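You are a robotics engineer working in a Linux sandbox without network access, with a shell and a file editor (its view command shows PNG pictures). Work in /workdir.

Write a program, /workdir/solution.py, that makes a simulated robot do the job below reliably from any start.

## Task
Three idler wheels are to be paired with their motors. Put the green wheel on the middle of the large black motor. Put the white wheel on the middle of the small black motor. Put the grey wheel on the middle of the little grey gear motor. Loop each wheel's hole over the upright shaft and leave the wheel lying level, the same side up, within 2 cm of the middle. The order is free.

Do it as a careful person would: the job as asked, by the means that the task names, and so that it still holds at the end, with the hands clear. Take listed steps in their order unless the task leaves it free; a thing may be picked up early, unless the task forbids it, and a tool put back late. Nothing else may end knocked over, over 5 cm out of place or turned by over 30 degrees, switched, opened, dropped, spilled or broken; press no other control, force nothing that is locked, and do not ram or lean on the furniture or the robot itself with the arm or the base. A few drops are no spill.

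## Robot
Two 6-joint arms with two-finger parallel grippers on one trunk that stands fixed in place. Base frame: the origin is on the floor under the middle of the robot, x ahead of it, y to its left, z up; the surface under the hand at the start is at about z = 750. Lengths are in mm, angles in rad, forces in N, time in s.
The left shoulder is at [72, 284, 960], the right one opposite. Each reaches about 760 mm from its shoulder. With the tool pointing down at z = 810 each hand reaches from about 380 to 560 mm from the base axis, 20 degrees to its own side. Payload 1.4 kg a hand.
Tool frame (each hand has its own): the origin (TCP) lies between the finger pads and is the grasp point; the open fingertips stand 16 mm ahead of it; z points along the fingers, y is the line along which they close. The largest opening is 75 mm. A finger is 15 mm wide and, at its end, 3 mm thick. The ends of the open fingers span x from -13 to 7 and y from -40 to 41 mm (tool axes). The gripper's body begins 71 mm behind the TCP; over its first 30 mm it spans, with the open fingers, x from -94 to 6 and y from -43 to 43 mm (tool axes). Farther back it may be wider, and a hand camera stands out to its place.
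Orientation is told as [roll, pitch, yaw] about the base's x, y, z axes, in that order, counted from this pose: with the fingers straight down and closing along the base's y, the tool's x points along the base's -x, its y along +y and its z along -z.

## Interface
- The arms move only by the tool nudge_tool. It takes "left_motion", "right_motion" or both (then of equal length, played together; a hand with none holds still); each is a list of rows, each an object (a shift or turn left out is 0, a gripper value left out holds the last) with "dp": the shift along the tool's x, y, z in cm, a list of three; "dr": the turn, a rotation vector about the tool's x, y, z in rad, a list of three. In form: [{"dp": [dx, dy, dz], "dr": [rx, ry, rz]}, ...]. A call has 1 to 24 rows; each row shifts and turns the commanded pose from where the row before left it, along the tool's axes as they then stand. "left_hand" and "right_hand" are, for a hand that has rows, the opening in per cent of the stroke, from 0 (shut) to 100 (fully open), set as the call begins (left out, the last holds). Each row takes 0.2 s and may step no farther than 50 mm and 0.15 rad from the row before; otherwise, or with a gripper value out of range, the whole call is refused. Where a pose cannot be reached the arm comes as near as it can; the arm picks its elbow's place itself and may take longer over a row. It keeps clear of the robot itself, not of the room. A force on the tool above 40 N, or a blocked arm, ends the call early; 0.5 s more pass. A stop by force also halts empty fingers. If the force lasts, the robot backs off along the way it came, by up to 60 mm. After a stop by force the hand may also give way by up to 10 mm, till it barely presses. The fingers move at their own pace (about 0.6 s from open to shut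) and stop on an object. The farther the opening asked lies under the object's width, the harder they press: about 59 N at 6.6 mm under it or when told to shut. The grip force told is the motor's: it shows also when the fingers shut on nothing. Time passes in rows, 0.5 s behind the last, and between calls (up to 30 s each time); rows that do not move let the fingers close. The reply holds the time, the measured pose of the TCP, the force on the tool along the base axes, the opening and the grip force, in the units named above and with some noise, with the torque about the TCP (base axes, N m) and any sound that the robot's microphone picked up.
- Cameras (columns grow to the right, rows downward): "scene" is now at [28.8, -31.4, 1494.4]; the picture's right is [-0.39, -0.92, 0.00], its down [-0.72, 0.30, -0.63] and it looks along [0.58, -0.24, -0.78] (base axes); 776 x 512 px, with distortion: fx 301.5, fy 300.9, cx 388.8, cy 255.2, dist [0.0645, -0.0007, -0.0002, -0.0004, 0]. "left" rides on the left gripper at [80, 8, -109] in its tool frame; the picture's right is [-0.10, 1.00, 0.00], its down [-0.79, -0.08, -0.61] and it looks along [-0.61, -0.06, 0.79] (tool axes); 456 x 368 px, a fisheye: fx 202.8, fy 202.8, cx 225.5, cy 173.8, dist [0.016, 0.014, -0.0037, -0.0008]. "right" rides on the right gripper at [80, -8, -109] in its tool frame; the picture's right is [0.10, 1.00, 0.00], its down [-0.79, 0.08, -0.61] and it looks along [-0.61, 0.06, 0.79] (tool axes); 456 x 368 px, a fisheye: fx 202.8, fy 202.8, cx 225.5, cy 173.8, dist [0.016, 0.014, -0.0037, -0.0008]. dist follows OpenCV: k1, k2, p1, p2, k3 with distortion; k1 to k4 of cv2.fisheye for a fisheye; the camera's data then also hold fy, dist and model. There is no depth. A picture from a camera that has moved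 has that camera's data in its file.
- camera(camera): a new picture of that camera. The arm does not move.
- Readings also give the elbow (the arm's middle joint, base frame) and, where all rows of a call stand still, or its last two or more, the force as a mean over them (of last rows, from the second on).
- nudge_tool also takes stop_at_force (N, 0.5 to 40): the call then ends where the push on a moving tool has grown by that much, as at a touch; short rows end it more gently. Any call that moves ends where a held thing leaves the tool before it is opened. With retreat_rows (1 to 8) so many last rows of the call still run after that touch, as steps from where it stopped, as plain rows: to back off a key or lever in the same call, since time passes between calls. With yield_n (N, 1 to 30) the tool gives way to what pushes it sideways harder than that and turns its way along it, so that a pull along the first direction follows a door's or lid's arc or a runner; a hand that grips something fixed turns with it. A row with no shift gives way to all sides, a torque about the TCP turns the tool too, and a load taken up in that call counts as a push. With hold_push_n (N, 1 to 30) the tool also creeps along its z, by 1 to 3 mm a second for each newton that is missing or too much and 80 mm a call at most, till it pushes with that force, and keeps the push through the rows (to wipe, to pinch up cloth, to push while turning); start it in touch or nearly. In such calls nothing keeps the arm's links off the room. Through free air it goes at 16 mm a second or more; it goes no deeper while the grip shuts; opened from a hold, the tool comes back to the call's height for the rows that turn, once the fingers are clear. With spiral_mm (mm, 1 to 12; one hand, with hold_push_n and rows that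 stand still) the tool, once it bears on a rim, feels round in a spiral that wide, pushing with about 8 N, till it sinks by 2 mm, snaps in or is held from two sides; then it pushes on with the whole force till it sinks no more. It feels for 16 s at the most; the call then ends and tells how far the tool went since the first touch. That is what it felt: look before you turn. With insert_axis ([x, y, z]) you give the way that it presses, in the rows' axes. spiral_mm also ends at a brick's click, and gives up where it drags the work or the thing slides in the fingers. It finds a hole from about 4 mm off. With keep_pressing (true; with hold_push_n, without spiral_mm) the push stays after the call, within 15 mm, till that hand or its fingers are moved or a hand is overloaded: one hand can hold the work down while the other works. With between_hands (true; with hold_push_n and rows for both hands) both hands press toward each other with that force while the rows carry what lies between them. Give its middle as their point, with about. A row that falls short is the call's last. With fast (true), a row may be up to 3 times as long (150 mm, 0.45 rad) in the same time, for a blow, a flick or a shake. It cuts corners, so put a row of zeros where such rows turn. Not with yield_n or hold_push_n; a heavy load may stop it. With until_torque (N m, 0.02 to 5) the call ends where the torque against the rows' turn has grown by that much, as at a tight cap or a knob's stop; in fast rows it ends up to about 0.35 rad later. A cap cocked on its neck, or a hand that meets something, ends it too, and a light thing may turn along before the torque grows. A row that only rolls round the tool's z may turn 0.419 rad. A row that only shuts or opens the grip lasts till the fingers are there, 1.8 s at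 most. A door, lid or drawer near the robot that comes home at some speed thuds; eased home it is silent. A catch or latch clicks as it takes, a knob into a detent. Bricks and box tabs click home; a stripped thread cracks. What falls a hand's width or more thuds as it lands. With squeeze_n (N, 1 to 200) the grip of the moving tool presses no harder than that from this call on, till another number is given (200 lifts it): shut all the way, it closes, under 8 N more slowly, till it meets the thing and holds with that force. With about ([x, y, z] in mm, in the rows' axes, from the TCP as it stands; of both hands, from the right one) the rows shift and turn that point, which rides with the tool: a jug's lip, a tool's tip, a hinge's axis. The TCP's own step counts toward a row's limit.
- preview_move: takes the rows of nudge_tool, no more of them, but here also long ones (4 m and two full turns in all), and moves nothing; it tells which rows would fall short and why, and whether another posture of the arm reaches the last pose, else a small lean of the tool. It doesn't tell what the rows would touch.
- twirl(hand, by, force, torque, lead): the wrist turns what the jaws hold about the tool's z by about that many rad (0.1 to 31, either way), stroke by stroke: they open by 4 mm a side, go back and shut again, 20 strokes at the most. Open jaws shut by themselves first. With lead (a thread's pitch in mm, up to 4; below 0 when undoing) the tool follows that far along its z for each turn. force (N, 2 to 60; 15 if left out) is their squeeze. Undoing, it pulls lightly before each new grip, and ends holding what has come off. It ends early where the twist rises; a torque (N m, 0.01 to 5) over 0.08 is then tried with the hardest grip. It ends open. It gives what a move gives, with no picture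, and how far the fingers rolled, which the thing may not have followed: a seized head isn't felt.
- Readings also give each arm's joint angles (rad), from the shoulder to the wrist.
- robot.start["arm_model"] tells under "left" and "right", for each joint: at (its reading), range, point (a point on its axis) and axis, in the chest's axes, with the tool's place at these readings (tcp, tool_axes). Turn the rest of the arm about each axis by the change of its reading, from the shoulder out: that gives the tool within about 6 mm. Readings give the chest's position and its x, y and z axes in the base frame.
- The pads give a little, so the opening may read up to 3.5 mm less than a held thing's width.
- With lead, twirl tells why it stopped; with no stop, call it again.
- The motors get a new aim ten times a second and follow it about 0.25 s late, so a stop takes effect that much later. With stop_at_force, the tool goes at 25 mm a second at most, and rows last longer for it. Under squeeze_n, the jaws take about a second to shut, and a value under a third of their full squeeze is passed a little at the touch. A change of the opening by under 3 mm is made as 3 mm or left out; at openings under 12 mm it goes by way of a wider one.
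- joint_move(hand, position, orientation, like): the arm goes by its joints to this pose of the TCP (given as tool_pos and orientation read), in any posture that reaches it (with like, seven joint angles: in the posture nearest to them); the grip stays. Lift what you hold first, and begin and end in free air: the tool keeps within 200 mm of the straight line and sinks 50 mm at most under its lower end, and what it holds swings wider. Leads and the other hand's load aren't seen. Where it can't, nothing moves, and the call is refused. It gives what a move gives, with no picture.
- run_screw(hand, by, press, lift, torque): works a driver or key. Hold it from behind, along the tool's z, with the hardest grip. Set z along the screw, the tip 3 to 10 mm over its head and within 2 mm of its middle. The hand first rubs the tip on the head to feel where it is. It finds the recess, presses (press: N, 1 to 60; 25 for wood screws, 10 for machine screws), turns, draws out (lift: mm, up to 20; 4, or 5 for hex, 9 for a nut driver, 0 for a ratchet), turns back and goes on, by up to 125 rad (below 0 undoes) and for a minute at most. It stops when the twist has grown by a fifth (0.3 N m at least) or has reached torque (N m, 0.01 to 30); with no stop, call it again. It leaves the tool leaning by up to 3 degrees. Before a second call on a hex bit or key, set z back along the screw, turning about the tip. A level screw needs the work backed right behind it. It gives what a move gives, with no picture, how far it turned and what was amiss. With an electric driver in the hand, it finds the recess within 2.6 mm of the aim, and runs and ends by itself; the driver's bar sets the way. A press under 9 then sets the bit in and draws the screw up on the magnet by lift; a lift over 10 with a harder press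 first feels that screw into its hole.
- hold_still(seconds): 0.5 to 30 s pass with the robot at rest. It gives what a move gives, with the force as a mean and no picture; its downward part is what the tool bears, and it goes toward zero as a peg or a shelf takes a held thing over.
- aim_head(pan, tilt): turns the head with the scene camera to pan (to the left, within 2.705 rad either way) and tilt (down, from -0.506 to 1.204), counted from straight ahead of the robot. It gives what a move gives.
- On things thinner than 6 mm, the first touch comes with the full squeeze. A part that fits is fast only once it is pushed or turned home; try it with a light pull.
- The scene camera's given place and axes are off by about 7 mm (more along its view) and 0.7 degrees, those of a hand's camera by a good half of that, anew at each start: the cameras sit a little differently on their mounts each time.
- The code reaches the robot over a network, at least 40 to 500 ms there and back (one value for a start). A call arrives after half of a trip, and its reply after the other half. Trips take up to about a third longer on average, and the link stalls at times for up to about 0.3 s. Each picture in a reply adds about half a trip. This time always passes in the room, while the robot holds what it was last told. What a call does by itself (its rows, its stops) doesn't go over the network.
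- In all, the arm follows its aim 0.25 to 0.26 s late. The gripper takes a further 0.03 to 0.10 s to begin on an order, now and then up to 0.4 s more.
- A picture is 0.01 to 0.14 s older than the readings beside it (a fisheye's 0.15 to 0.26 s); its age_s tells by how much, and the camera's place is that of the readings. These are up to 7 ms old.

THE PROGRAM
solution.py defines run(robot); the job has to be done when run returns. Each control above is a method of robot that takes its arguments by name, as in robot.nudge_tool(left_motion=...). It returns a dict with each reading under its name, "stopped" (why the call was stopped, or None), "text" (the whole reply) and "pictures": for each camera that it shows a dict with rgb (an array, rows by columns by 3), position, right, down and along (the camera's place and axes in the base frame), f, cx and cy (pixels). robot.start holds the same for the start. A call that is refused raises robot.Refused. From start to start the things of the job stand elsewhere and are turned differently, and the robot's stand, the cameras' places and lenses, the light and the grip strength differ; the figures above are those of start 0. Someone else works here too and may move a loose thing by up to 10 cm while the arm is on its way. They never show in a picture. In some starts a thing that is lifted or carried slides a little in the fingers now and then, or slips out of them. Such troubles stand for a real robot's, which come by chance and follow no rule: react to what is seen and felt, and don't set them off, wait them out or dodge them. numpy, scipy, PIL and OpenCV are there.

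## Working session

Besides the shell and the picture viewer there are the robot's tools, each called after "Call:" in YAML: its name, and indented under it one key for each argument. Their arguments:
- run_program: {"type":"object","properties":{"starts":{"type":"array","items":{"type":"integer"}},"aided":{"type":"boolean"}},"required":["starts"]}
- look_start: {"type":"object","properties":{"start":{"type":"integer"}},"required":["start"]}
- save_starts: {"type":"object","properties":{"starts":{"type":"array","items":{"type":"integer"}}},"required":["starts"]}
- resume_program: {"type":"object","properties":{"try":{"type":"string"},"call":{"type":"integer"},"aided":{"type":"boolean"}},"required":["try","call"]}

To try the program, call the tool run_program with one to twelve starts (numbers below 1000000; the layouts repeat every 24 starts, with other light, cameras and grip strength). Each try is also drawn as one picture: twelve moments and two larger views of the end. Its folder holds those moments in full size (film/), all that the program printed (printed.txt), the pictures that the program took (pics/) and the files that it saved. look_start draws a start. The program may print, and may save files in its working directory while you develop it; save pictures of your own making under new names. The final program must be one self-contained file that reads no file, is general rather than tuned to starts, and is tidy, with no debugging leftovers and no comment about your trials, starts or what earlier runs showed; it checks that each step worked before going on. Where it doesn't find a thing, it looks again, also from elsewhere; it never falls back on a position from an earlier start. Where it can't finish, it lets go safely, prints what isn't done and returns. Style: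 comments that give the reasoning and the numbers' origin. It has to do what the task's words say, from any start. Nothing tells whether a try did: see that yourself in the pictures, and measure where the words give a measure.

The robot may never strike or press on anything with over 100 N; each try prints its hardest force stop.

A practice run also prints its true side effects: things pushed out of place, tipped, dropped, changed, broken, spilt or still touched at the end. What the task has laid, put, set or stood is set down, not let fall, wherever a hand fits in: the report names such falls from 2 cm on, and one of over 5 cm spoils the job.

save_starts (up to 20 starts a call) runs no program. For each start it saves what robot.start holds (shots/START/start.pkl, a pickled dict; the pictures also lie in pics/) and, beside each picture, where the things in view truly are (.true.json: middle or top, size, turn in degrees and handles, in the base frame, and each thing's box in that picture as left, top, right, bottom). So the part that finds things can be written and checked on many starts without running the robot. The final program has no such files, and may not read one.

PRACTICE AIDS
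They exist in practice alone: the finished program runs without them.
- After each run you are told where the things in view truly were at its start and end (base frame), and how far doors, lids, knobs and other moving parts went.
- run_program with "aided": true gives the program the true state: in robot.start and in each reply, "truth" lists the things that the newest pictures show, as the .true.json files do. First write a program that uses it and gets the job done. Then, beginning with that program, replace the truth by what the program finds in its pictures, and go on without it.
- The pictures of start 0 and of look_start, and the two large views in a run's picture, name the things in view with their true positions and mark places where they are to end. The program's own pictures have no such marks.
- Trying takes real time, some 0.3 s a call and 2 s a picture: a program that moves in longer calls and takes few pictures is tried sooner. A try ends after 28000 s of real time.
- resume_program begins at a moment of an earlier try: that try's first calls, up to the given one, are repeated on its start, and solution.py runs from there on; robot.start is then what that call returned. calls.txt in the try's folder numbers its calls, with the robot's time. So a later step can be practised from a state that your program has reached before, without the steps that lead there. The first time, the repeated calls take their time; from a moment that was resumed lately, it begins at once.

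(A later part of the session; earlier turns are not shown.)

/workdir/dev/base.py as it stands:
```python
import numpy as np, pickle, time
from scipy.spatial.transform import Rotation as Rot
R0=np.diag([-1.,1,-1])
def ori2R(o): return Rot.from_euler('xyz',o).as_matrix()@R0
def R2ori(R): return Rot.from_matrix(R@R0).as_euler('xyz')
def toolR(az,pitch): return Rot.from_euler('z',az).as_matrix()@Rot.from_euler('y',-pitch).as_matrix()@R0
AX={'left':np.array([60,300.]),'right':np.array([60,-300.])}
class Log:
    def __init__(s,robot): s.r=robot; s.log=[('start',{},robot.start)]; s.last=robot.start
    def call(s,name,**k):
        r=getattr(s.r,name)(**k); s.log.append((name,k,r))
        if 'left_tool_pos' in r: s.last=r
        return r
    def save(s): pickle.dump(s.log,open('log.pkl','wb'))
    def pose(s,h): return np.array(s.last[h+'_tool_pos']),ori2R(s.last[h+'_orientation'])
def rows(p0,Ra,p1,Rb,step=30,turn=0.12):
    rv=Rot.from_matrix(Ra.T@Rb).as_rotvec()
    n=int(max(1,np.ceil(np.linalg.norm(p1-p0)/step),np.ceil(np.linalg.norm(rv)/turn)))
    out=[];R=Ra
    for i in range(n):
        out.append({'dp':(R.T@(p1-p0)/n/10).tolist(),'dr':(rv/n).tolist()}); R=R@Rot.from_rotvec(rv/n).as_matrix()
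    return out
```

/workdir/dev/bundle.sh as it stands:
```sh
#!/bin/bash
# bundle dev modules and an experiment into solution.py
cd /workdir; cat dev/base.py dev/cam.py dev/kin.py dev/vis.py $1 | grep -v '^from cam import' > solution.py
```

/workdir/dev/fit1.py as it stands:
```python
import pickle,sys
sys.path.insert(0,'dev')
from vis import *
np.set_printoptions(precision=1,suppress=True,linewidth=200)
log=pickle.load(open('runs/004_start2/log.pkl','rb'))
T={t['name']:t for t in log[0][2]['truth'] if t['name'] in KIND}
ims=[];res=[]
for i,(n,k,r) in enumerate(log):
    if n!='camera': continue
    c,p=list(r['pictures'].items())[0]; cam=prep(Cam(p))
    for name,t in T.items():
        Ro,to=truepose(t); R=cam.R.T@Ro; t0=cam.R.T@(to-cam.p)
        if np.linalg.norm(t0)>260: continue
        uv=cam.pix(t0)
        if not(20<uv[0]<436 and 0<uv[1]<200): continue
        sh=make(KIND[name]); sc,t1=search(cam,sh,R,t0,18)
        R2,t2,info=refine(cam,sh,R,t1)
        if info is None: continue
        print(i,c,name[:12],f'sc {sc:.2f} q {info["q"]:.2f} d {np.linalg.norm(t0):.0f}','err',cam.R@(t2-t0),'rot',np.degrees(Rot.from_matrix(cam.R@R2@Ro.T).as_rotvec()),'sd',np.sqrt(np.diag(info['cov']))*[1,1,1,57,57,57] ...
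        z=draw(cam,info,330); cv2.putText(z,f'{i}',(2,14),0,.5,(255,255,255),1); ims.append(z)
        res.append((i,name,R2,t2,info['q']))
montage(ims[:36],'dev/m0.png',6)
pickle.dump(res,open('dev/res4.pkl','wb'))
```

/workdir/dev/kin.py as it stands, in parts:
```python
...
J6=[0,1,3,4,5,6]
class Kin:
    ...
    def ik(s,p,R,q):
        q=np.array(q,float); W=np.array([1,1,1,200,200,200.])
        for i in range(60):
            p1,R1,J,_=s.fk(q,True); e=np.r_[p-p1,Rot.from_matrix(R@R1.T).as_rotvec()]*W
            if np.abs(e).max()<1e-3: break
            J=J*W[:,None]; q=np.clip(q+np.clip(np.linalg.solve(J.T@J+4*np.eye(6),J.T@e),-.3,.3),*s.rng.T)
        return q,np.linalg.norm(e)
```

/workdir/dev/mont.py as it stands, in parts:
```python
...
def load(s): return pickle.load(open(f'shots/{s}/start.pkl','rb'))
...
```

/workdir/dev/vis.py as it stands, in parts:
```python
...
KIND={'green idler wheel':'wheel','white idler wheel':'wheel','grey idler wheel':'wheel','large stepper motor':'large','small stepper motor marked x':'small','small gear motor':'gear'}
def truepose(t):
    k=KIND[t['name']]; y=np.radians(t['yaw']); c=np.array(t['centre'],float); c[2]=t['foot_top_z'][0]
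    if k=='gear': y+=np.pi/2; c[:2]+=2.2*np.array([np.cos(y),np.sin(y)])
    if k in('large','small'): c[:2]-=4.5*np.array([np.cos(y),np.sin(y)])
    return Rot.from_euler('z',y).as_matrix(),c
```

```bash
cd /workdir; python dev/fit1.py; python - <<'E'
import pickle,numpy as np
d=pickle.load(open('shots/0/start.pkl','rb'))
for h in ('left','right'): print(d['arm_model'][h])
E
cat dev/reach.py
```

```text
4 left grey idler w sc 0.70 q 0.79 d 215 err [ 6.5 -7.3 -2.9] rot [-2.2 -7.9  0.5] sd [ 0.3  0.4  0.9  2.1  1.6 16.1]
6 left grey idler w sc 0.57 q 0.73 d 163 err [ 4.9 -9.6 -5.2] rot [-3.7 -1.7 -0. ] sd [ 0.4  0.3  0.8  2.3  2.3 17.1]
6 left small gear m sc 0.49 q 0.69 d 209 err [  7.1 -12.1  -7.8] rot [-1.2 -4.5 -0.7] sd [0.4 0.4 1.6 0.9 0.8 1. ]
8 left grey idler w sc 0.72 q 0.83 d 178 err [ 4.  -9.2 -3.8] rot [-0.4 -1.4 -3.3] sd [ 0.2  0.1  0.7  0.9  0.8 15.5]
10 left grey idler w sc 0.73 q 0.85 d 164 err [  8.1 -10.4   4.4] rot [ -0.3  -2.1 -13. ] sd [ 0.1  0.2  0.7  0.5  0.4 12.4]
10 left small gear m sc 0.49 q 0.71 d 260 err [ 10.5 -12.2   4.2] rot [-0.2 -2.6 -1.3] sd [0.6 0.6 3.3 1.2 1.  2. ]
12 left grey idler w sc 0.63 q 0.80 d 173 err [ 10.9 -12.1   2.7] rot [-1.1 -1.9  3. ] sd [ 0.2  0.4  0.6  0.9  0.7 14.1]
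12 left small gear m sc 0.49 q 0.73 d 240 err [ 21.3 -17.6  -3.8] rot [-2.9 -4.   1.2] sd [0.5 0.7 2.6 1.1 0.9 1.3]
14 left small gear m sc 0.53 q 0.69 d 188 err [ 16.9 -16.8  -4.2] rot [-3.5 -4.5  1. ] sd [0.3 0.5 1.3 0.8 0.6 0.8]
16 left small gear m sc 0.48 q 0.80 d 201 err [ 12.7 -12.6  -7. ] rot [-1.5 -4.  -0.3] sd [0.3 0.5 1.2 0.7 0.6 0.9]
18 left grey idler w sc 0.81 q 0.81 d 178 err [11.3 -8.5 -1.8] rot [-2.2 -2.1  1.2] sd [ 0.3  0.4  0.5  0.5  0.6 15.9]
18 left small gear m sc 0.55 q 0.53 d 187 err [ 8.8 -7.4 -0.1] rot [ 0.7 -0.3 -0.3] sd [0.4 0.4 1.5 0.8 0.7 1.1]
20 left small gear m sc 0.40 q 0.67 d 193 err [  9.4 -17.1  -5.3] rot [-1.9 -3.4  1.4] sd [0.3 0.5 1.4 0.7 0.9 0.9]
22 left small gear m sc 0.38 q 0.66 d 159 err [ 11.  -13.6   6.1] rot [ 0.1 -2.3 -1.5] sd [0.2 0.2 0.9 0.6 0.5 1. ]
24 left small gear m sc 0.25 q 0.64 d 138 err [ 12.1 -12.6   3.7] rot [-0.5 -2.3 -0.5] sd [0.2 0.3 0.5 0.5 0.4 0.5]
26 left small gear m sc 0.31 q 0.40 d 132 err [ 4.6 -4.9  4.2] rot [-1.9 -3.1 -2.3] sd [0.3 0.4 0.6 0.7 0.6 0.7]
28 left small gear m sc 0.27 q 0.34 d 115 err [-0.3 -2.3  3.6] rot [ 0.4 -1.  -2.3] sd [0.3 0.3 0.4 0.6 0.5 0.7]
31 left grey idler w sc 0.76 q 0.91 d 223 err [ 10.2 -16.5  11.1] rot [-1.6 -2.3 -3.3] sd [ 0.3  0.7  0.9  0.7  0.6 14.6]
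35 right large steppe sc 0.63 q 0.60 d 223 err [ 0.3 -2.4 -5.4] rot [ 0.2 -3.   1.7] sd [0.4 0.3 0.6 0.5 0.3 0.5]
37 right green idler  sc 0.31 q 0.41 d 260 err [ -3.7  -4.7 -10.3] rot [ 3.4  1.7 -0.9] sd [ 0.5  1.1  3.9  1.6  1.1 16.9]
37 right large steppe sc 0.58 q 0.55 d 195 err [ 3.1 -2.9 -5.8] rot [-1.7 -0.6  1.7] sd [0.2 0.2 0.5 0.2 0.3 0.3]
39 right green idler  sc 0.68 q 0.71 d 221 err [-1.7 -4.4 -1. ] rot [-1.7  0.5  6.6] sd [ 0.2  0.6  1.3  0.8  0.7 13. ]
39 right large steppe sc 0.58 q 0.61 d 171 err [ 1.7 -6.4 -4.6] rot [-1.9 -1.5  1.5] sd [0.4 0.2 0.6 0.4 0.4 0.4]
41 right green idler  sc 0.73 q 0.81 d 259 err [2.8 0.6 1.7] rot [-1.2  0.1  1.8] sd [ 0.6  0.9  1.5  1.   0.9 16.1]
43 right small steppe sc 0.59 q 0.64 d 200 err [ 5.3  1.8 -4.2] rot [-1.  -0.7  0.7] sd [0.3 0.4 0.7 0.5 0.4 0.7]
45 right large steppe sc 0.04 q 0.37 d 186 err [228.9 182.7  30.8] rot [-0.9  6.4  4.6] sd [0.2 0.1 0.6 0.2 0.2 0.5]
45 right small steppe sc 0.60 q 0.67 d 171 err [ 5.7  1.4 -1.5] rot [-0.8 -1.   1.2] sd [0.3 0.2 0.5 0.4 0.4 0.7]
49 right green idler  sc 0.85 q 0.87 d 258 err [8.  1.2 1.6] rot [-1.1 -1.   1.2] sd [ 1.1  1.1  1.1  0.7  0.7 16.8]
49 right white idler  sc 0.86 q 0.87 d 230 err [ 3.4 -1.2 -1.8] rot [-0.5 -1.   0. ] sd [ 0.3  0.9  1.1  0.8  0.8 17.1]
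53 right white idler  sc 0.89 q 0.90 d 253 err [ 8.4  3.8 -1.9] rot [ 1.2 -1.7  3. ] sd [ 0.3  1.3  1.5  1.2  1.1 15.4]
{'at': [0.89658, 0.54262, 0.0, 1.30987, 1.28229, 1.56451, 0.89308], 'range': [[-2.58309, 3.01942], [-1.53589, 2.05949], [0.0, 0.0], [0.03491, 3.05433], [-1.53589, 1.53589], [0.03491, 3.10669], [-2.05949, 2.05949]], 'point': [[60.0, 300.0, -40.9], [72.5, 284.4, 0.0], [72.5, 284.4, 0.0], [157.6, 177.9, 226.1], [314.9, -19.0, 215.6], [339.9, -50.2, 141.9], [315.2, -19.7, 106.3]], 'axis': [[0.0, 0.0, -1.0], [0.7812, 0.6243, 0.0], [0.0, 0.0, 0.0], [0.7812, 0.6243, 0.0], [0.7812, 0.6243, 0.0], [0.6243, -0.7811, 0.0069], [0.0006, 0.0093, 1.0]], 'slides': [False, False, False, False, False, False, False], 'tcp': [271.2, -20.8, -24.6], 'tool_axes': [[-1.0, 0.0035, 0.0006], [0.0035, 1.0, -0.0093], [-0.0006, -0.0093, -1.0]]}
{'at': [0.08343, -0.00838, 0.0, 2.02109, 1.12574, 1.56661, 0.08412], 'range': [[-2.58309, 3.01942], [-1.53589, 2.05949], [0.0, 0.0], [0.03491, 3.05433], [-1.53589, 1.53589], [0.03491, 3.10669], [-2.05949, 2.05949]], 'point': [[60.0, -300.0, -40.9], [79.9, -298.3, 0.0], [79.9, -298.3, 0.0], [77.7, -298.5, 264.0], [324.0, -277.9, 213.4], [363.6, -274.6, 139.6], [324.3, -277.8, 104.1]], 'axis': [[0.0, 0.0, 1.0], [-0.0833, 0.9965, 0.0], [0.0, 0.0, 0.0], [-0.0833, 0.9965, 0.0], [-0.0833, 0.9965, 0.0], [-0.9965, -0.0833, -0.0031], [0.0028, 0.0044, -1.0]], 'slides': [False, False, False, False, False, False, False], 'tcp': [280.7, -277.2, -27.0], 'tool_axes': [[-1.0, 0.0007, -0.0027], [0.0007, 1.0, 0.0044], [0.0028, 0.0044, -1.0]]}
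import json,numpy as np
names=['green idler wheel','large stepper motor','white idler wheel','small stepper motor marked x','grey idler wheel','small gear motor']
for s in range(24):
    T={}
    for c in ['scene','left','right']:
        for t in json.load(open(f'shots/{s}/pics/000_{c}.true.json'))['things']: T[t['name']]=t
    o=f'{s:2d} '
    for i,n in enumerate(names):
        p=np.array(T[n]['centre'][:2])
        o+=f"L{np.linalg.norm(p-[60,300]):4.0f} R{np.linalg.norm(p-[60,-300]):4.0f} "+(' | ' if i%2 else '> ')
    print(o)
```

View /workdir/dev/m0.png

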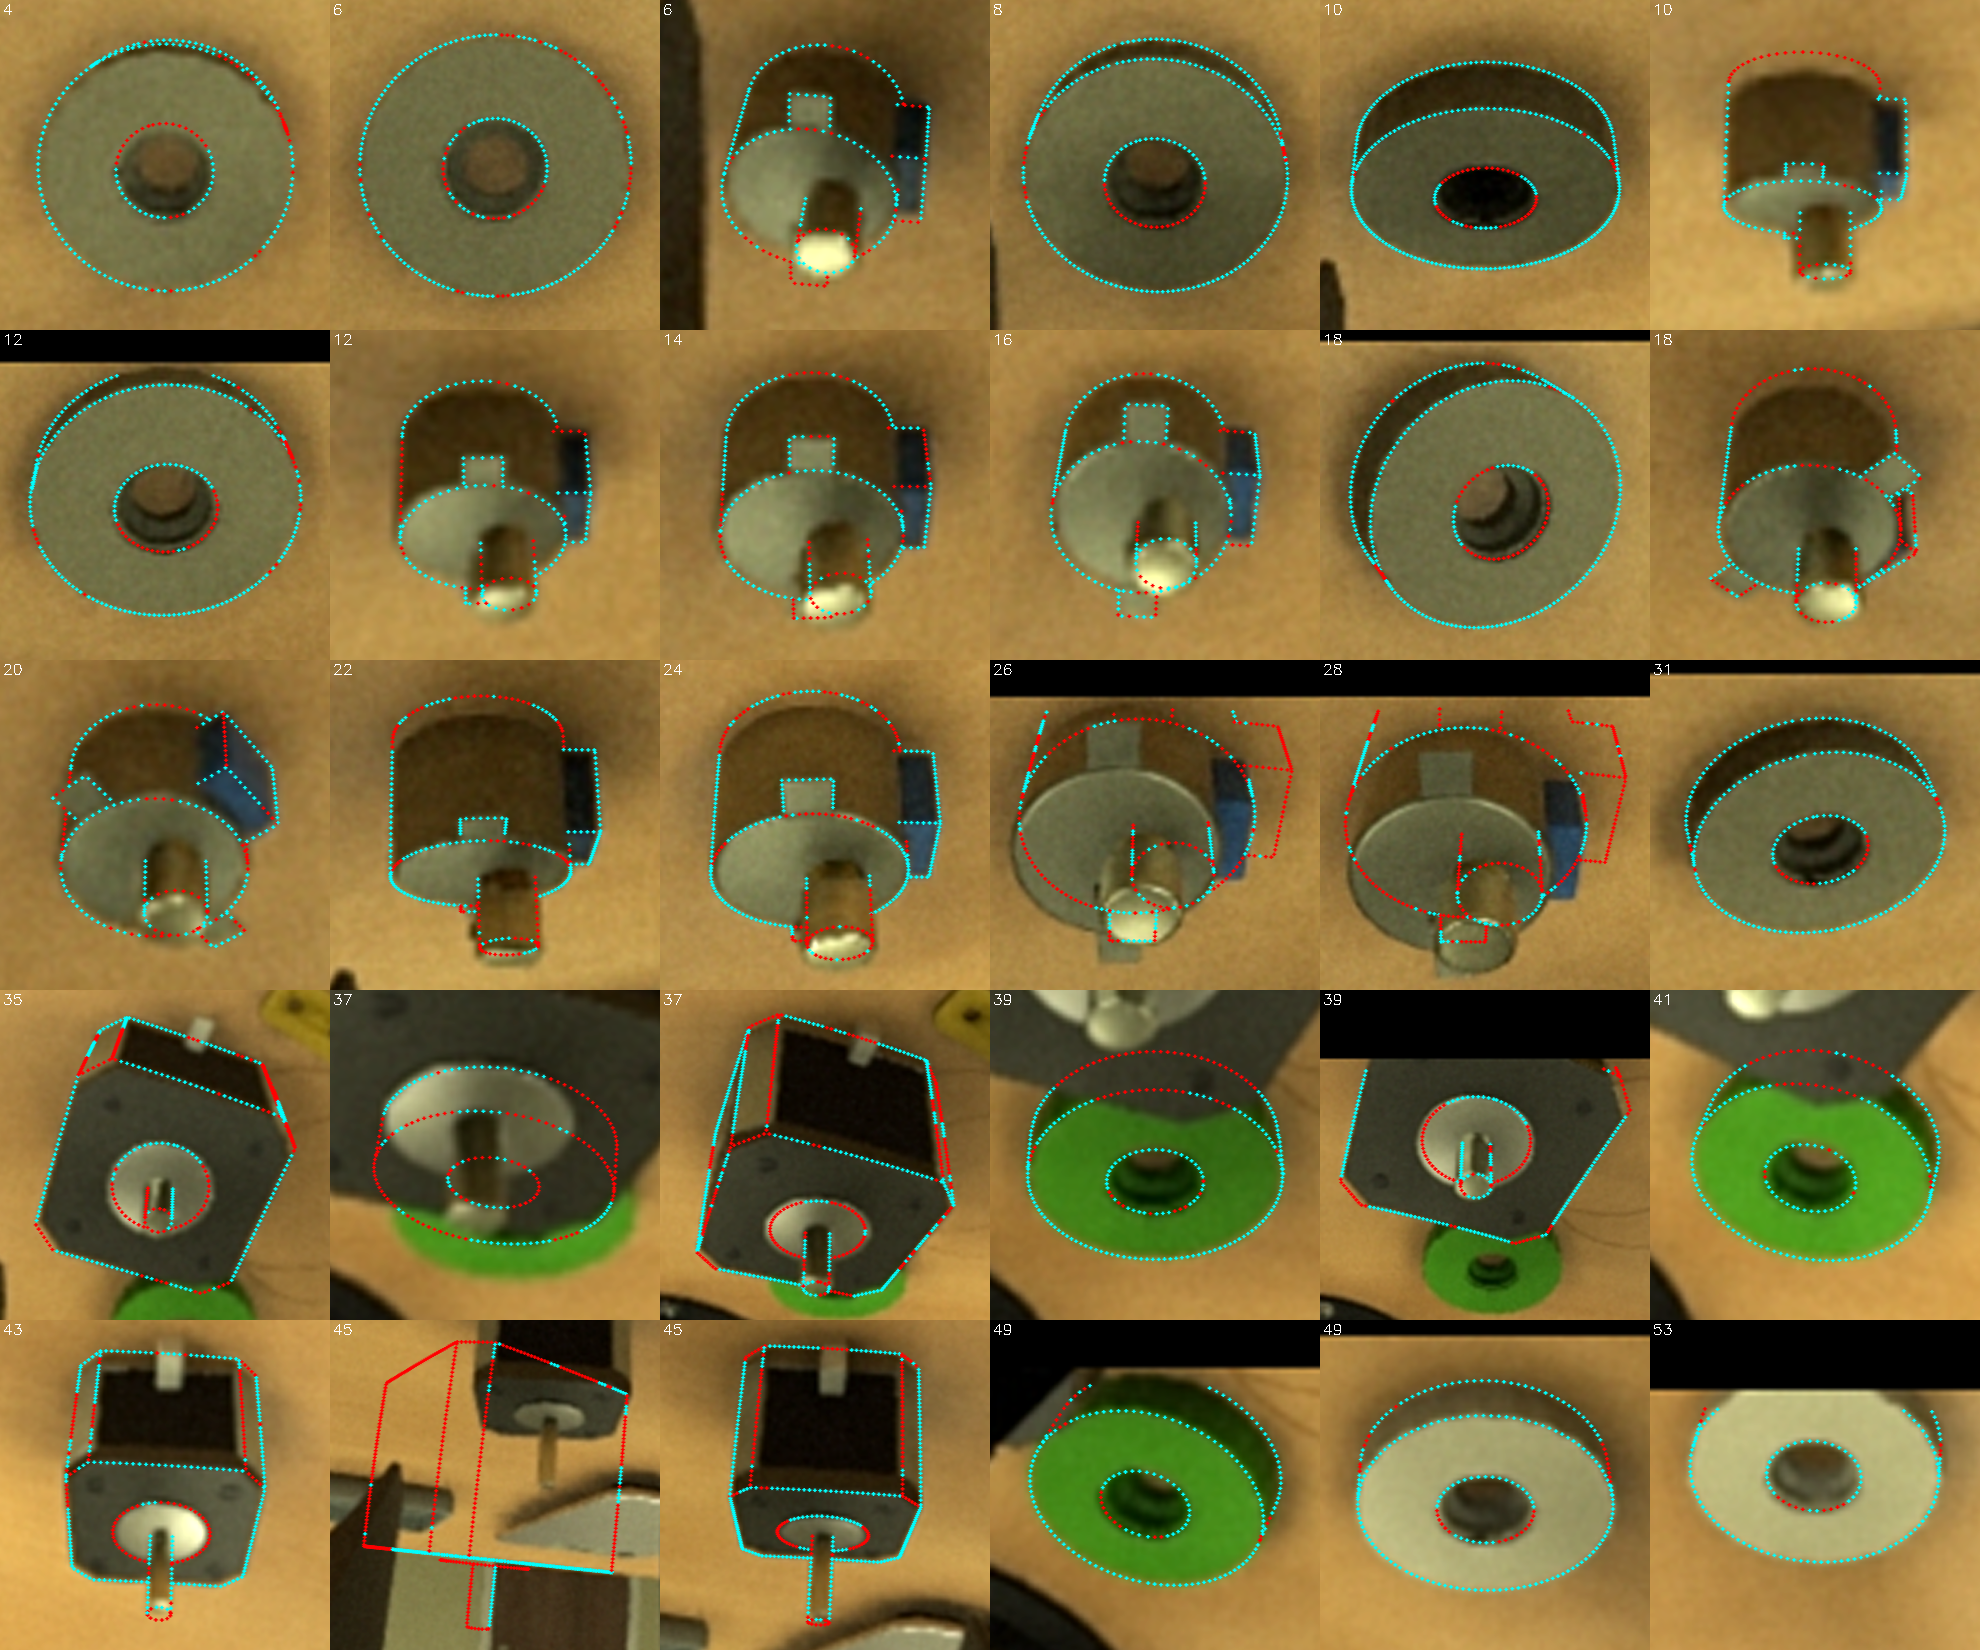

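```bash
cd /workdir; python dev/reach.py
```

```text
 0 L 787 R 518 > L 791 R 315  | L 665 R 400 > L 771 R 605  | L 582 R 432 > L 622 R 646  | 
 1 L 669 R 545 > L 366 R 437  | L 458 R 563 > L 622 R 573  | L 463 R 738 > L 635 R 751  | 
 2 L 690 R 398 > L 653 R 308  | L 519 R 409 > L 652 R 567  | L 386 R 587 > L 498 R 615  | 
 3 L 557 R 823 > L 533 R 668  | L 361 R 793 > L 489 R 848  | L 195 R 693 > L 489 R 939  | 
 4 L 819 R 562 > L 728 R 322  | L 521 R 407 > L 734 R 563  | L 566 R 642 > L 684 R 683  | 
 5 L 537 R 500 > L 371 R 437  | L 464 R 681 > L 553 R 754  | L 487 R 902 > L 538 R 803  | 
 6 L 802 R 546 > L 740 R 376  | L 480 R 459 > L 698 R 670  | L 387 R 539 > L 642 R 528  | 
 7 L 722 R 421 > L 733 R 240  | L 596 R 409 > L 652 R 532  | L 389 R 494 > L 560 R 529  | 
 8 L 723 R 588 > L 578 R 372  | L 518 R 681 > L 708 R 730  | L 517 R 873 > L 599 R 758  | 
 9 L 760 R 441 > L 633 R 259  | L 519 R 446 > L 711 R 591  | L 469 R 681 > L 562 R 693  | 
10 L 744 R 578 > L 578 R 279  | L 363 R 541 > L 610 R 684  | L 485 R 703 > L 661 R 782  | 
11 L 643 R 610 > L 547 R 380  | L 325 R 675 > L 700 R 697  | L 525 R 846 > L 556 R 725  | 
12 L 715 R 467 > L 744 R 345  | L 397 R 465 > L 806 R 700  | L 467 R 561 > L 623 R 594  | 
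13 L 440 R 513 > L 494 R 255  | L 219 R 622 > L 547 R 719  | L 393 R 681 > L 608 R 810  | 
14 L 790 R 555 > L 585 R 302  | L 395 R 423 > L 582 R 612  | L 576 R 694 > L 502 R 551  | 
15 L 639 R 529 > L 664 R 367  | L 365 R 592 > L 685 R 710  | L 510 R 774 > L 590 R 732  | 
16 L 617 R 369 > L 470 R 274  | L 378 R 402 > L 682 R 499  | L 348 R 642 > L 617 R 711  | 
17 L 797 R 496 > L 760 R 332  | L 542 R 457 > L 698 R 516  | L 442 R 501 > L 626 R 660  | 
18 L 630 R 625 > L 571 R 387  | L 354 R 547 > L 701 R 757  | L 296 R 650 > L 661 R 805  | 
19 L 520 R 655 > L 446 R 398  | L 288 R 627 > L 473 R 730  | L 377 R 758 > L 563 R 801  | 
20 L 665 R 388 > L 774 R 332  | L 476 R 298 > L 672 R 501  | L 509 R 384 > L 580 R 506  | 
21 L 569 R 439 > L 583 R 296  | L 494 R 538 > L 661 R 547  | L 306 R 642 > L 574 R 654  | 
22 L 646 R 525 > L 542 R 311  | L 327 R 562 > L 611 R 696  | L 414 R 694 > L 535 R 741  | 
23 L 741 R 513 > L 697 R 319  | L 440 R 461 > L 611 R 560  | L 393 R 544 > L 543 R 614  | 
```

```bash
cd /workdir; cat > dev/mot.py <<'E'
def Rz(a): return Rot.from_euler('z',a).as_matrix()
def sweep(h,p0,Ra,p1,Rb,step=40,turn=0.13):
    """rows along a path that is straight in cylinder coordinates round the shoulder"""
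    def cyl(p,R):
        d=p[:2]-AX[h]; a=np.arctan2(d[1],d[0]); return np.array([a,np.hypot(*d),p[2]]),Rz(-a)@R
    (c0,L0),(c1,L1)=cyl(p0,Ra),cyl(p1,Rb); rv=Rot.from_matrix(L0.T@L1).as_rotvec()
    n=int(max(1,np.ceil(np.linalg.norm((c1-c0)*[max(c0[1],c1[1]),1,1])/step),np.ceil((np.linalg.norm(rv)+abs(c1[0]-c0[0]))/turn)))
    out=[];p,R=p0,Ra
    for i in range(1,n+1):
        a,r,z=c0+(c1-c0)*i/n; q=np.r_[AX[h]+r*np.array([np.cos(a),np.sin(a)]),z]; Q=Rz(a)@L0@Rot.from_rotvec(rv*i/n).as_matrix()
        out.append({'dp':(R.T@(q-p)/10).tolist(),'dr':Rot.from_matrix(R.T@Q).as_rotvec().tolist()}); p,R=q,Q
    return out
def polar(h,az,r,z,pitch,yaw=0): return np.r_[AX[h]+r*np.array([np.cos(az),np.sin(az)]),z],toolR(az+yaw,pitch)
def go(L,h,p,R,rest=1,step=40,**k):
    rw=sweep(h,*L.pose(h),np.array(p,float),R,step)+[{}]*rest
    while rw:
        r=L.call('nudge_tool',**{h+'_motion':rw[:24]},**k); rw=rw[24:]
        if r['stopped']: print('STOP',r['stopped']); break
    return r
def park(L):
    for h,s in(('left',1),('right',-1)):
        r=go(L,h,*polar(h,s*0.9,220,980,0.0))
        print(h,r[h+'_tool_pos'],r[h+'_joint angles'],r[h+'_elbow'])
E
cat > dev/exp3.py <<'E'
def run(robot):
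    L=Log(robot)
    try:
        park(L)
        L.call('aim_head',pan=0.0,tilt=0.9); L.call('hold_still',seconds=0.5); L.call('camera',camera='scene')
        L.call('aim_head',pan=0.0,tilt=0.6); L.call('hold_still',seconds=0.5); L.call('camera',camera='scene')
        for h,s in(('left',1),('right',-1)):
            go(L,h,*polar(h,-s*0.15,360,930,0.5),2); L.call('camera',camera=h)
            go(L,h,*polar(h,-s*0.6,420,920,0.5),2); L.call('camera',camera=h)
            go(L,h,*polar(h,s*0.9,220,980,0.0))
    finally: L.save()
E
sed -i 's#dev/vis.py \$1#dev/vis.py dev/mot.py $1#' dev/bundle.sh; dev/bundle.sh dev/exp3.py
```

```text
(no output)
```

Call:
run_program:
  starts: [24,27]
  aided: true

```text
start 24: the program ran to its end; ended at 35 s after 18 calls; force stops 0; side effects: none; picture: runs/006_start24/film.png
truly, at the start (base frame, mm): green idler wheel middle [578.0, -292.0, 756.0], turned 134.0 degrees; large stepper motor middle [343.0, -439.0, 775.0], turned -86.0 degrees; white idler wheel middle [455.0, -235.0, 756.0], turned -161.0 degrees; small stepper motor marked x middle [655.0, -190.0, 770.0], turned -94.0 degrees; grey idler wheel middle [456.0, -127.0, 756.0], turned 88.0 degrees; small gear motor middle [618.0, 26.0, 763.0], turned 99.0 degrees; large stepper motor shaft middle [343.0, -435.0, 809.0], turned to 0.0 degrees (shut 0.0, open 360.0); yellow motor strap middle [348.0, -343.0, 752.0], turned 63.0 degrees; brown prototype board middle [350.0, -267.0, 752.0], turned 59.0 degrees; boom signal wire middle [535.0, -383.0, 980.0]; boom servo wire middle [547.0, -388.0, 966.0]; boom upper link middle [512.0, -489.0, 987.0], turned to -0.0 degrees (shut 0.0, open 20.0); boom forearm middle [517.0, -458.0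, 1056.0], turned to 0.0 degrees (shut 0.0, open 25.0); black cable clip middle [334.0, -209.0, 755.0], turned 63.0 degrees; boom video cable middle [581.0, -394.0, 980.0]; boom turntable middle [557.0, -399.0, 852.0], turned to -0.0 degrees (shut 0.0, open 20.0)
truly, at the end (base frame, mm): green idler wheel middle [578.0, -292.0, 756.0], turned 134.0 degrees; large stepper motor middle [343.0, -439.0, 775.0], turned -86.0 degrees; white idler wheel middle [455.0, -235.0, 756.0], turned -161.0 degrees; small stepper motor marked x middle [655.0, -190.0, 770.0], turned -94.0 degrees; grey idler wheel middle [456.0, -127.0, 756.0], turned 88.0 degrees; small gear motor middle [618.0, 26.0, 763.0], turned 99.0 degrees; large stepper motor shaft middle [343.0, -435.0, 809.0], turned to 0.0 degrees (shut 0.0, open 360.0); bottle cap middle [310.0, -750.0, 966.0], turned 90.0 degrees; yellow motor strap middle [348.0, -343.0, 752.0], turned 63.0 degrees; boom upper link middle [512.0, -489.0, 987.0], turned to -0.0 degrees (shut 0.0, open 20.0); boom forearm middle [517.0, -458.0, 1056.0], turned to 0.0 degrees (shut 0.0, open 25.0); water bottle middle [310.0, -750.0, 854.0], turned 90.0 degrees; brown prototype board middle [350.0, -267.0, 752.0], turned 59.0 degrees; boom signal wire middle [535.0, -383.0, 980.0]; boom servo wire middle [547.0, -388.0, 966.0]; black cable clip middle [334.0, -209.0, 755.0], turned 63.0 degrees
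truly, parts that move: large stepper motor shaft turns from 0 (shut) to 360 (open) degrees: 0 at the start, 0 to 0 on the way, 0 at the end; boom upper link turns from 0 (shut) to 20 (open) degrees: -0 at the start, -0 to -0 on the way, -0 at the end; boom forearm turns from 0 (shut) to 25 (open) degrees: 0 at the start, 0 to 0 on the way, 0 at the end; boom turntable turns from 0 (shut) to 20 (open) degrees: -0 at the start, -0 to -0 on the way, -0 at the end; press lever turns from 0 (shut) to 125 (open) degrees: -0 at the start, -0 to -0 on the way, -0 at the end; gear motor shaft turns from 0 (shut) to 360 (open) degrees: 0 at the start, 0 to 0 on the way, 0 at the end; press ram slides from 0 (shut) to 34 (open) mm: 0 at the start, 0 to 0 on the way, 0 at the end; tight bore of the grey idler wheel slides from 0 (shut) to 5 (open) mm: 0 at the start, 0 to 0 on the way, 0 at the end
left [199.1, 474.2, 978.7] [-0.892, -0.017, 0.0, 1.848, 1.312, 1.58, 0.012] [70.1, 311.9, 1223.9]
right [197.7, -473.5, 978.9] [-0.899, -0.023, 0.0, 1.854, 1.314, 1.573, -0.002] [68.9, -311.2, 1224.1]

start 27: the program ran to its end; ended at 34 s after 18 calls; force stops 0; side effects: none; picture: runs/006_start27/film.png
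truly, at the start (base frame, mm): green idler wheel middle [617.0, 306.0, 756.0], turned 21.0 degrees; large stepper motor middle [567.0, 135.0, 775.0], turned 23.0 degrees; white idler wheel middle [402.0, 416.0, 756.0], turned 23.0 degrees; small stepper motor marked x middle [539.0, 400.0, 770.0], turned -30.0 degrees; grey idler wheel middle [242.0, 369.0, 756.0], turned 5.0 degrees; small gear motor middle [489.0, 535.0, 763.0], turned -81.0 degrees; tight bore of the grey idler wheel middle [242.0, 369.0, 758.0], slid to 0.0 (shut 0.0, open 5.0); black cable clip middle [386.0, 228.0, 755.0], turned 108.0 degrees; brown prototype board middle [438.0, 198.0, 752.0], turned 104.0 degrees; yellow motor strap middle [491.0, 143.0, 752.0], turned 108.0 degrees; lens focus ring middle [706.0, 385.0, 1041.0], turned to 0.0 degrees (shut 0.0, open 120.0); camera head middle [712.0, 339.0, 1034.0], turned to 0.0 degrees (shut 0.0, open 40.0)
truly, at the end (base frame, mm): green idler wheel middle [617.0, 306.0, 756.0], turned 21.0 degrees; large stepper motor middle [567.0, 135.0, 775.0], turned 23.0 degrees; white idler wheel middle [402.0, 416.0, 756.0], turned 23.0 degrees; small stepper motor marked x middle [539.0, 400.0, 770.0], turned -30.0 degrees; small gear motor middle [489.0, 535.0, 763.0], turned -81.0 degrees; tight bore of the white idler wheel middle [402.0, 416.0, 758.0], slid to 0.0 (shut 0.0, open 5.0); gear motor shaft middle [490.0, 535.0, 783.0], turned to 0.0 degrees (shut 0.0, open 360.0); black cable clip middle [386.0, 228.0, 755.0], turned 108.0 degrees; brown prototype board middle [438.0, 198.0, 752.0], turned 104.0 degrees; mug middle [396.0, 834.0, 797.0], turned 105.0 degrees
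truly, parts that move: tight bore of the grey idler wheel slides from 0 (shut) to 5 (open) mm: 0 at the start, 0 to 0 on the way, 0 at the end; lens focus ring turns from 0 (shut) to 120 (open) degrees: 0 at the start, 0 to 0 on the way, 0 at the end; camera head turns from 0 (shut) to 40 (open) degrees: 0 at the start, 0 to 0 on the way, 0 at the end; press lever turns from 0 (shut) to 125 (open) degrees: -0 at the start, -0 to -0 on the way, -0 at the end; press ram slides from 0 (shut) to 34 (open) mm: 0 at the start, 0 to 0 on the way, 0 at the end; gear motor shaft turns from 0 (shut) to 360 (open) degrees: 0 at the start, 0 to 0 on the way, 0 at the end; tight bore of the white idler wheel slides from 0 (shut) to 5 (open) mm: 0 at the start, 0 to 0 on the way, 0 at the end; large stepper motor shaft turns from 0 (shut) to 360 (open) degrees: 0 at the start, 0 to 0 on the way, 0 at the end
left [196.8, 473.1, 979.5] [-0.899, -0.026, 0.0, 1.854, 1.318, 1.574, -0.007] [67.9, 310.0, 1224.1]
right [198.7, -472.5, 978.0] [-0.894, -0.028, 0.0, 1.861, 1.307, 1.573, 0.009] [68.0, -310.0, 1224.1]
```

```bash
cd /workdir; cat > dev/surv.py <<'E'
import pickle,sys,numpy as np,cv2
rowsl=[]
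for run in sys.argv[1:]:
    log=pickle.load(open(run+'/log.pkl','rb'))
    ims=[(c,p['rgb']) for n,k,r in log if n=='camera' for c,p in r['pictures'].items()]
    rowsl.append(np.hstack([im for c,im in ims if c=='scene'][:2]+[np.zeros((512,272,3),np.uint8)]))
    rowsl.append(np.hstack([im for c,im in ims if c!='scene'][:4]))
cv2.imwrite('dev/m0.png',np.vstack(rowsl)[:,:,::-1])
E
python dev/surv.py runs/006_start24 runs/006_start27
```

```text
(no output)
```

View /workdir/dev/m0.png

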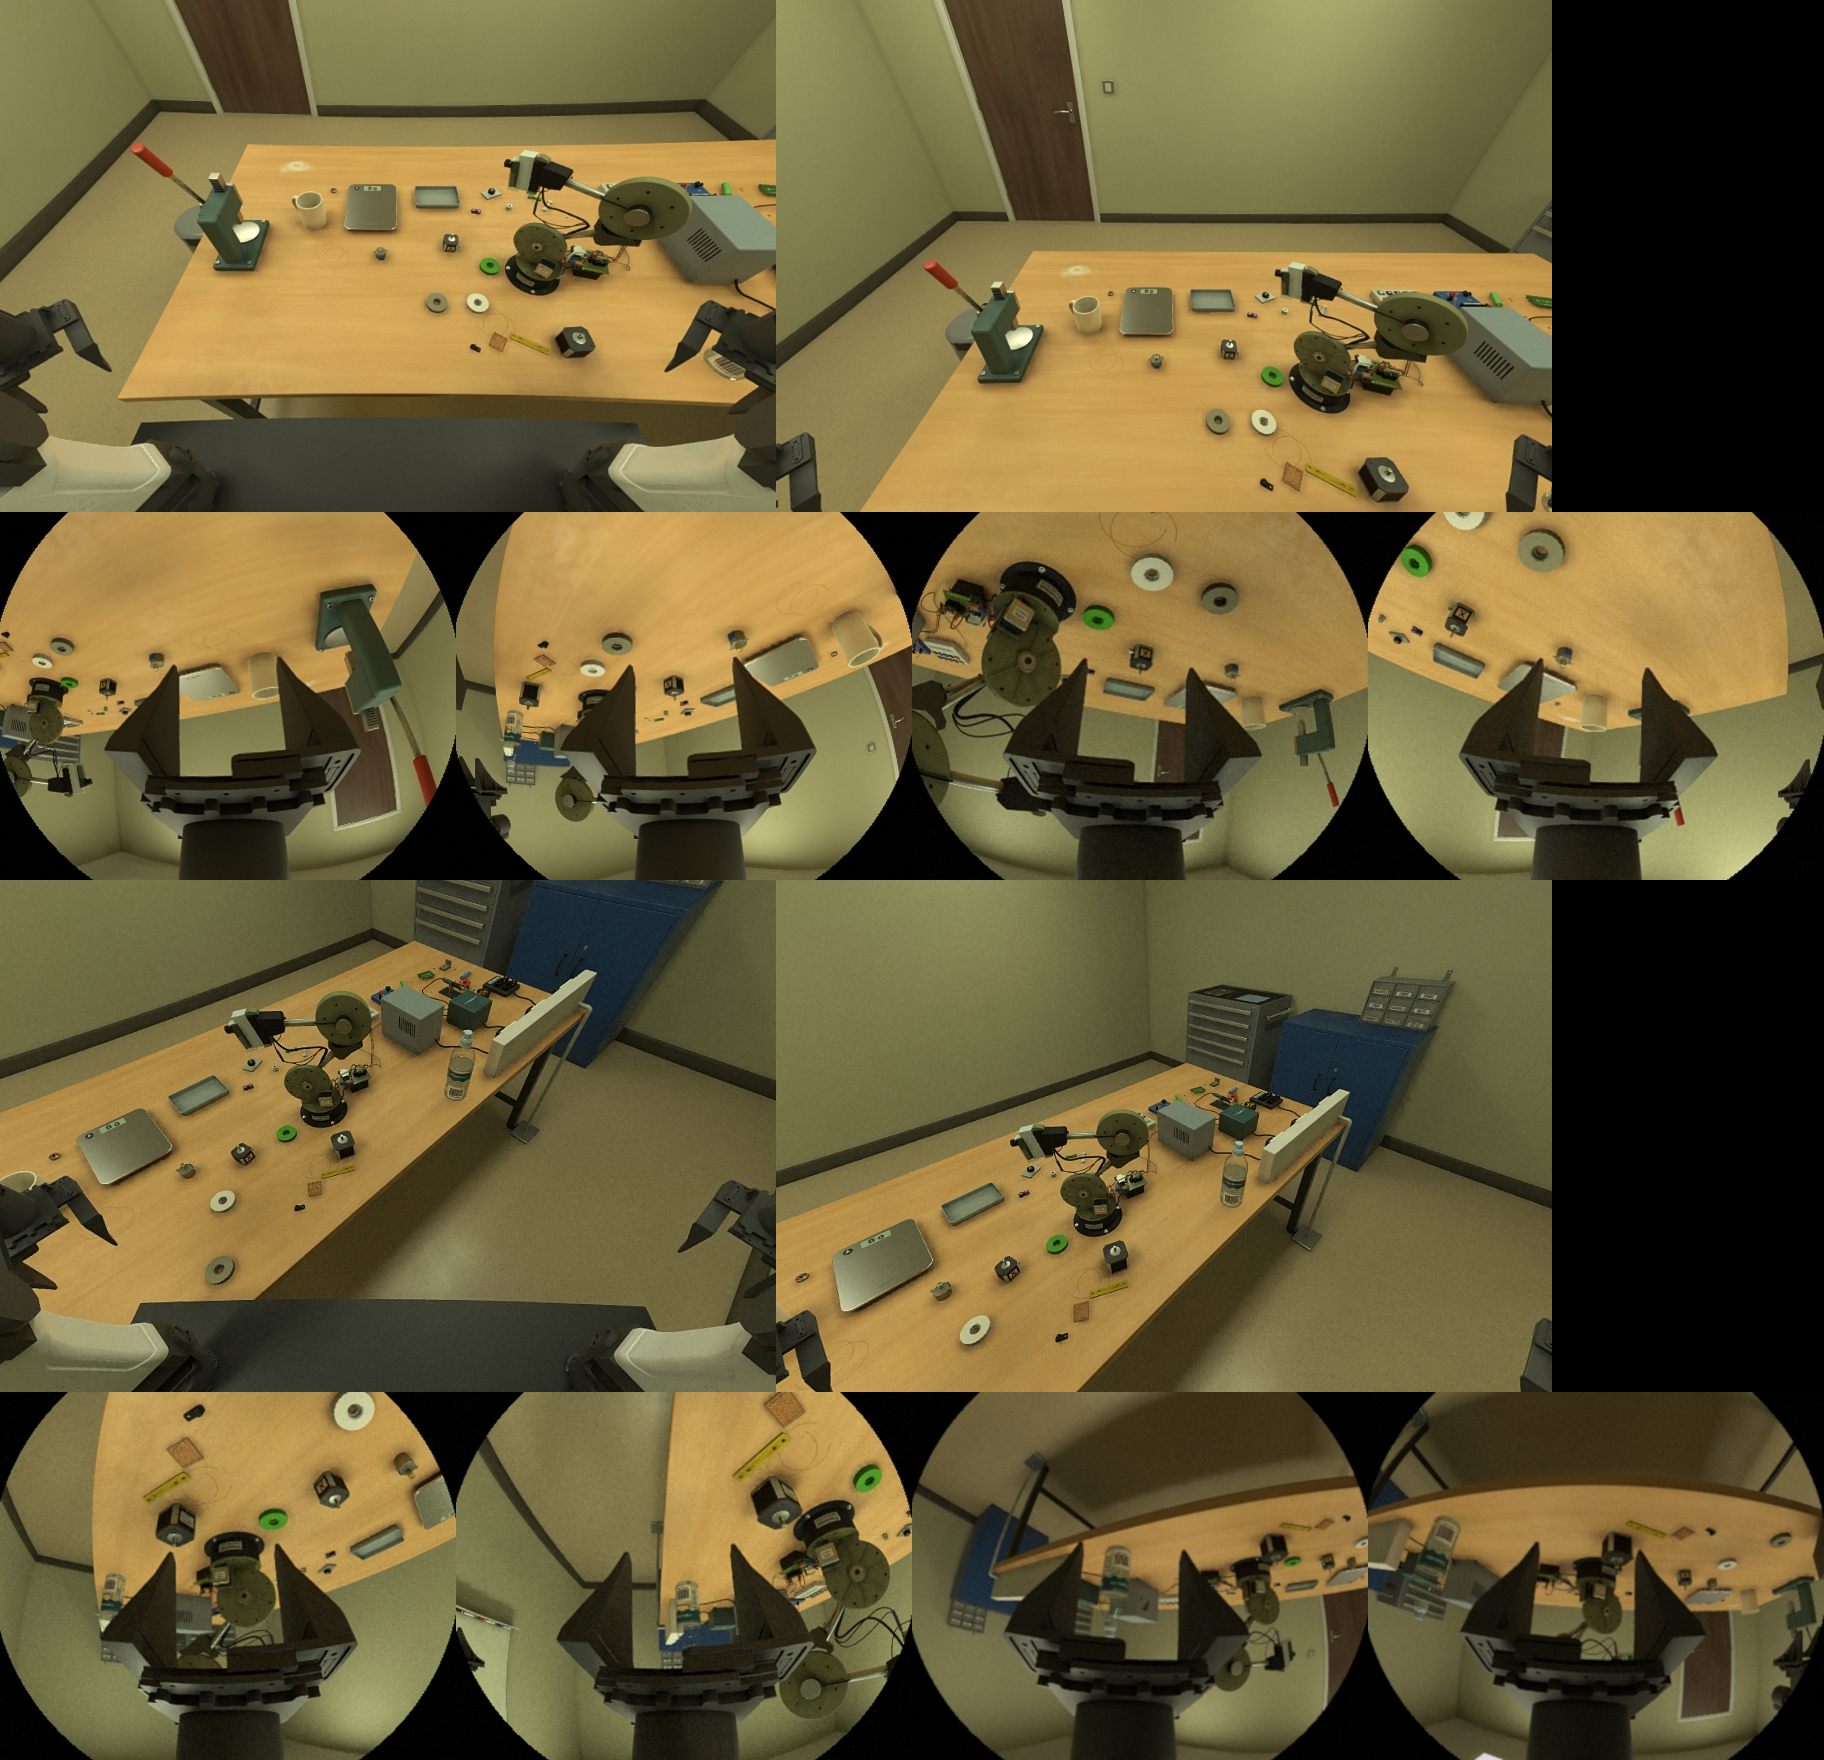

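```bash
cd /workdir; cat > dev/exp4.py <<'E'
def run(robot):
    L=Log(robot); K={h:Kin(robot.start,h) for h in AX}
    try:
        park(L); L.call('aim_head',pan=0.0,tilt=0.9); L.call('hold_still',seconds=0.5); r=L.call('camera',camera='scene')
        T={t['name']:t for t in r['truth'] if t['name'] in KIND}
        P={n:truepose(t)[1] for n,t in T.items()}; top={'wheel':762,'large':820,'small':813,'gear':791}
        for name in ('small gear motor','small stepper motor marked x','large stepper motor','white idler wheel','grey idler wheel'):
            p=P[name]; h=min(AX,key=lambda h:np.linalg.norm(p[:2]-AX[h])); s=1 if h=='left' else -1; k=KIND[name]
            az=np.arctan2(*(p[:2]-AX[h])[::-1]); rad=np.linalg.norm(p[:2]-AX[h])
            go(L,h,*polar(h,az,min(rad-60,380),920,0.5))
            views=[(0.6,0,0,70),(0.6,0,0,35),(0.45,0.5,0,35),(0.75,-0.5,0,35),(0.8,0,0,30),(0.6,0,40,40),(0.35,0,0,50),(0.7,0.9,20,35),(0.7,-0.9,20,35),(1.0,0,35,35)]
            if k=='wheel': views=[(0.5,0,0,90),(0.5,0,0,40),(0.7,0.3,40,50),(0.3,0,0,70)]
            for pi,yw,fw,dz in views:
                R=toolR(az+yw,pi); q=np.r_[p[:2]+fw*np.array([np.cos(az+yw),np.sin(az+yw)]),top[k]+dz]
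                c=q+R@[80,0,-109]
                if any(np.linalg.norm(x[:2]-P[n][:2])<70 and x[2]<top[KIND[n]]+32 for n in P if n!=name for x in (c,q,(c+q)/2+[0,0,10])): continue
                if K[h].ik(q,R,np.array(L.last[h+'_joint angles'])[J6])[1]>0.5: continue
                a,A=L.pose(h); go(L,h,np.r_[a[:2],max(a[2],870)],A,0); go(L,h,np.r_[q[:2],max(q[2],870)],R,0); go(L,h,q,R,2); L.call('camera',camera=h)
            a,A=L.pose(h); go(L,h,np.r_[a[:2],880],A,0); go(L,h,*polar(h,az,min(rad-60,300),930,0.4),0)
            if k=='gear':
                for g in (60,30,0,100): go(L,h,*L.pose(h),6,**{h+'_hand':g}); L.call('camera',camera=h)
            go(L,h,*polar(h,s*0.9,220,980,0.0),0)
    finally: L.save()
E
dev/bundle.sh dev/exp4.py
```

```text
(no output)
```

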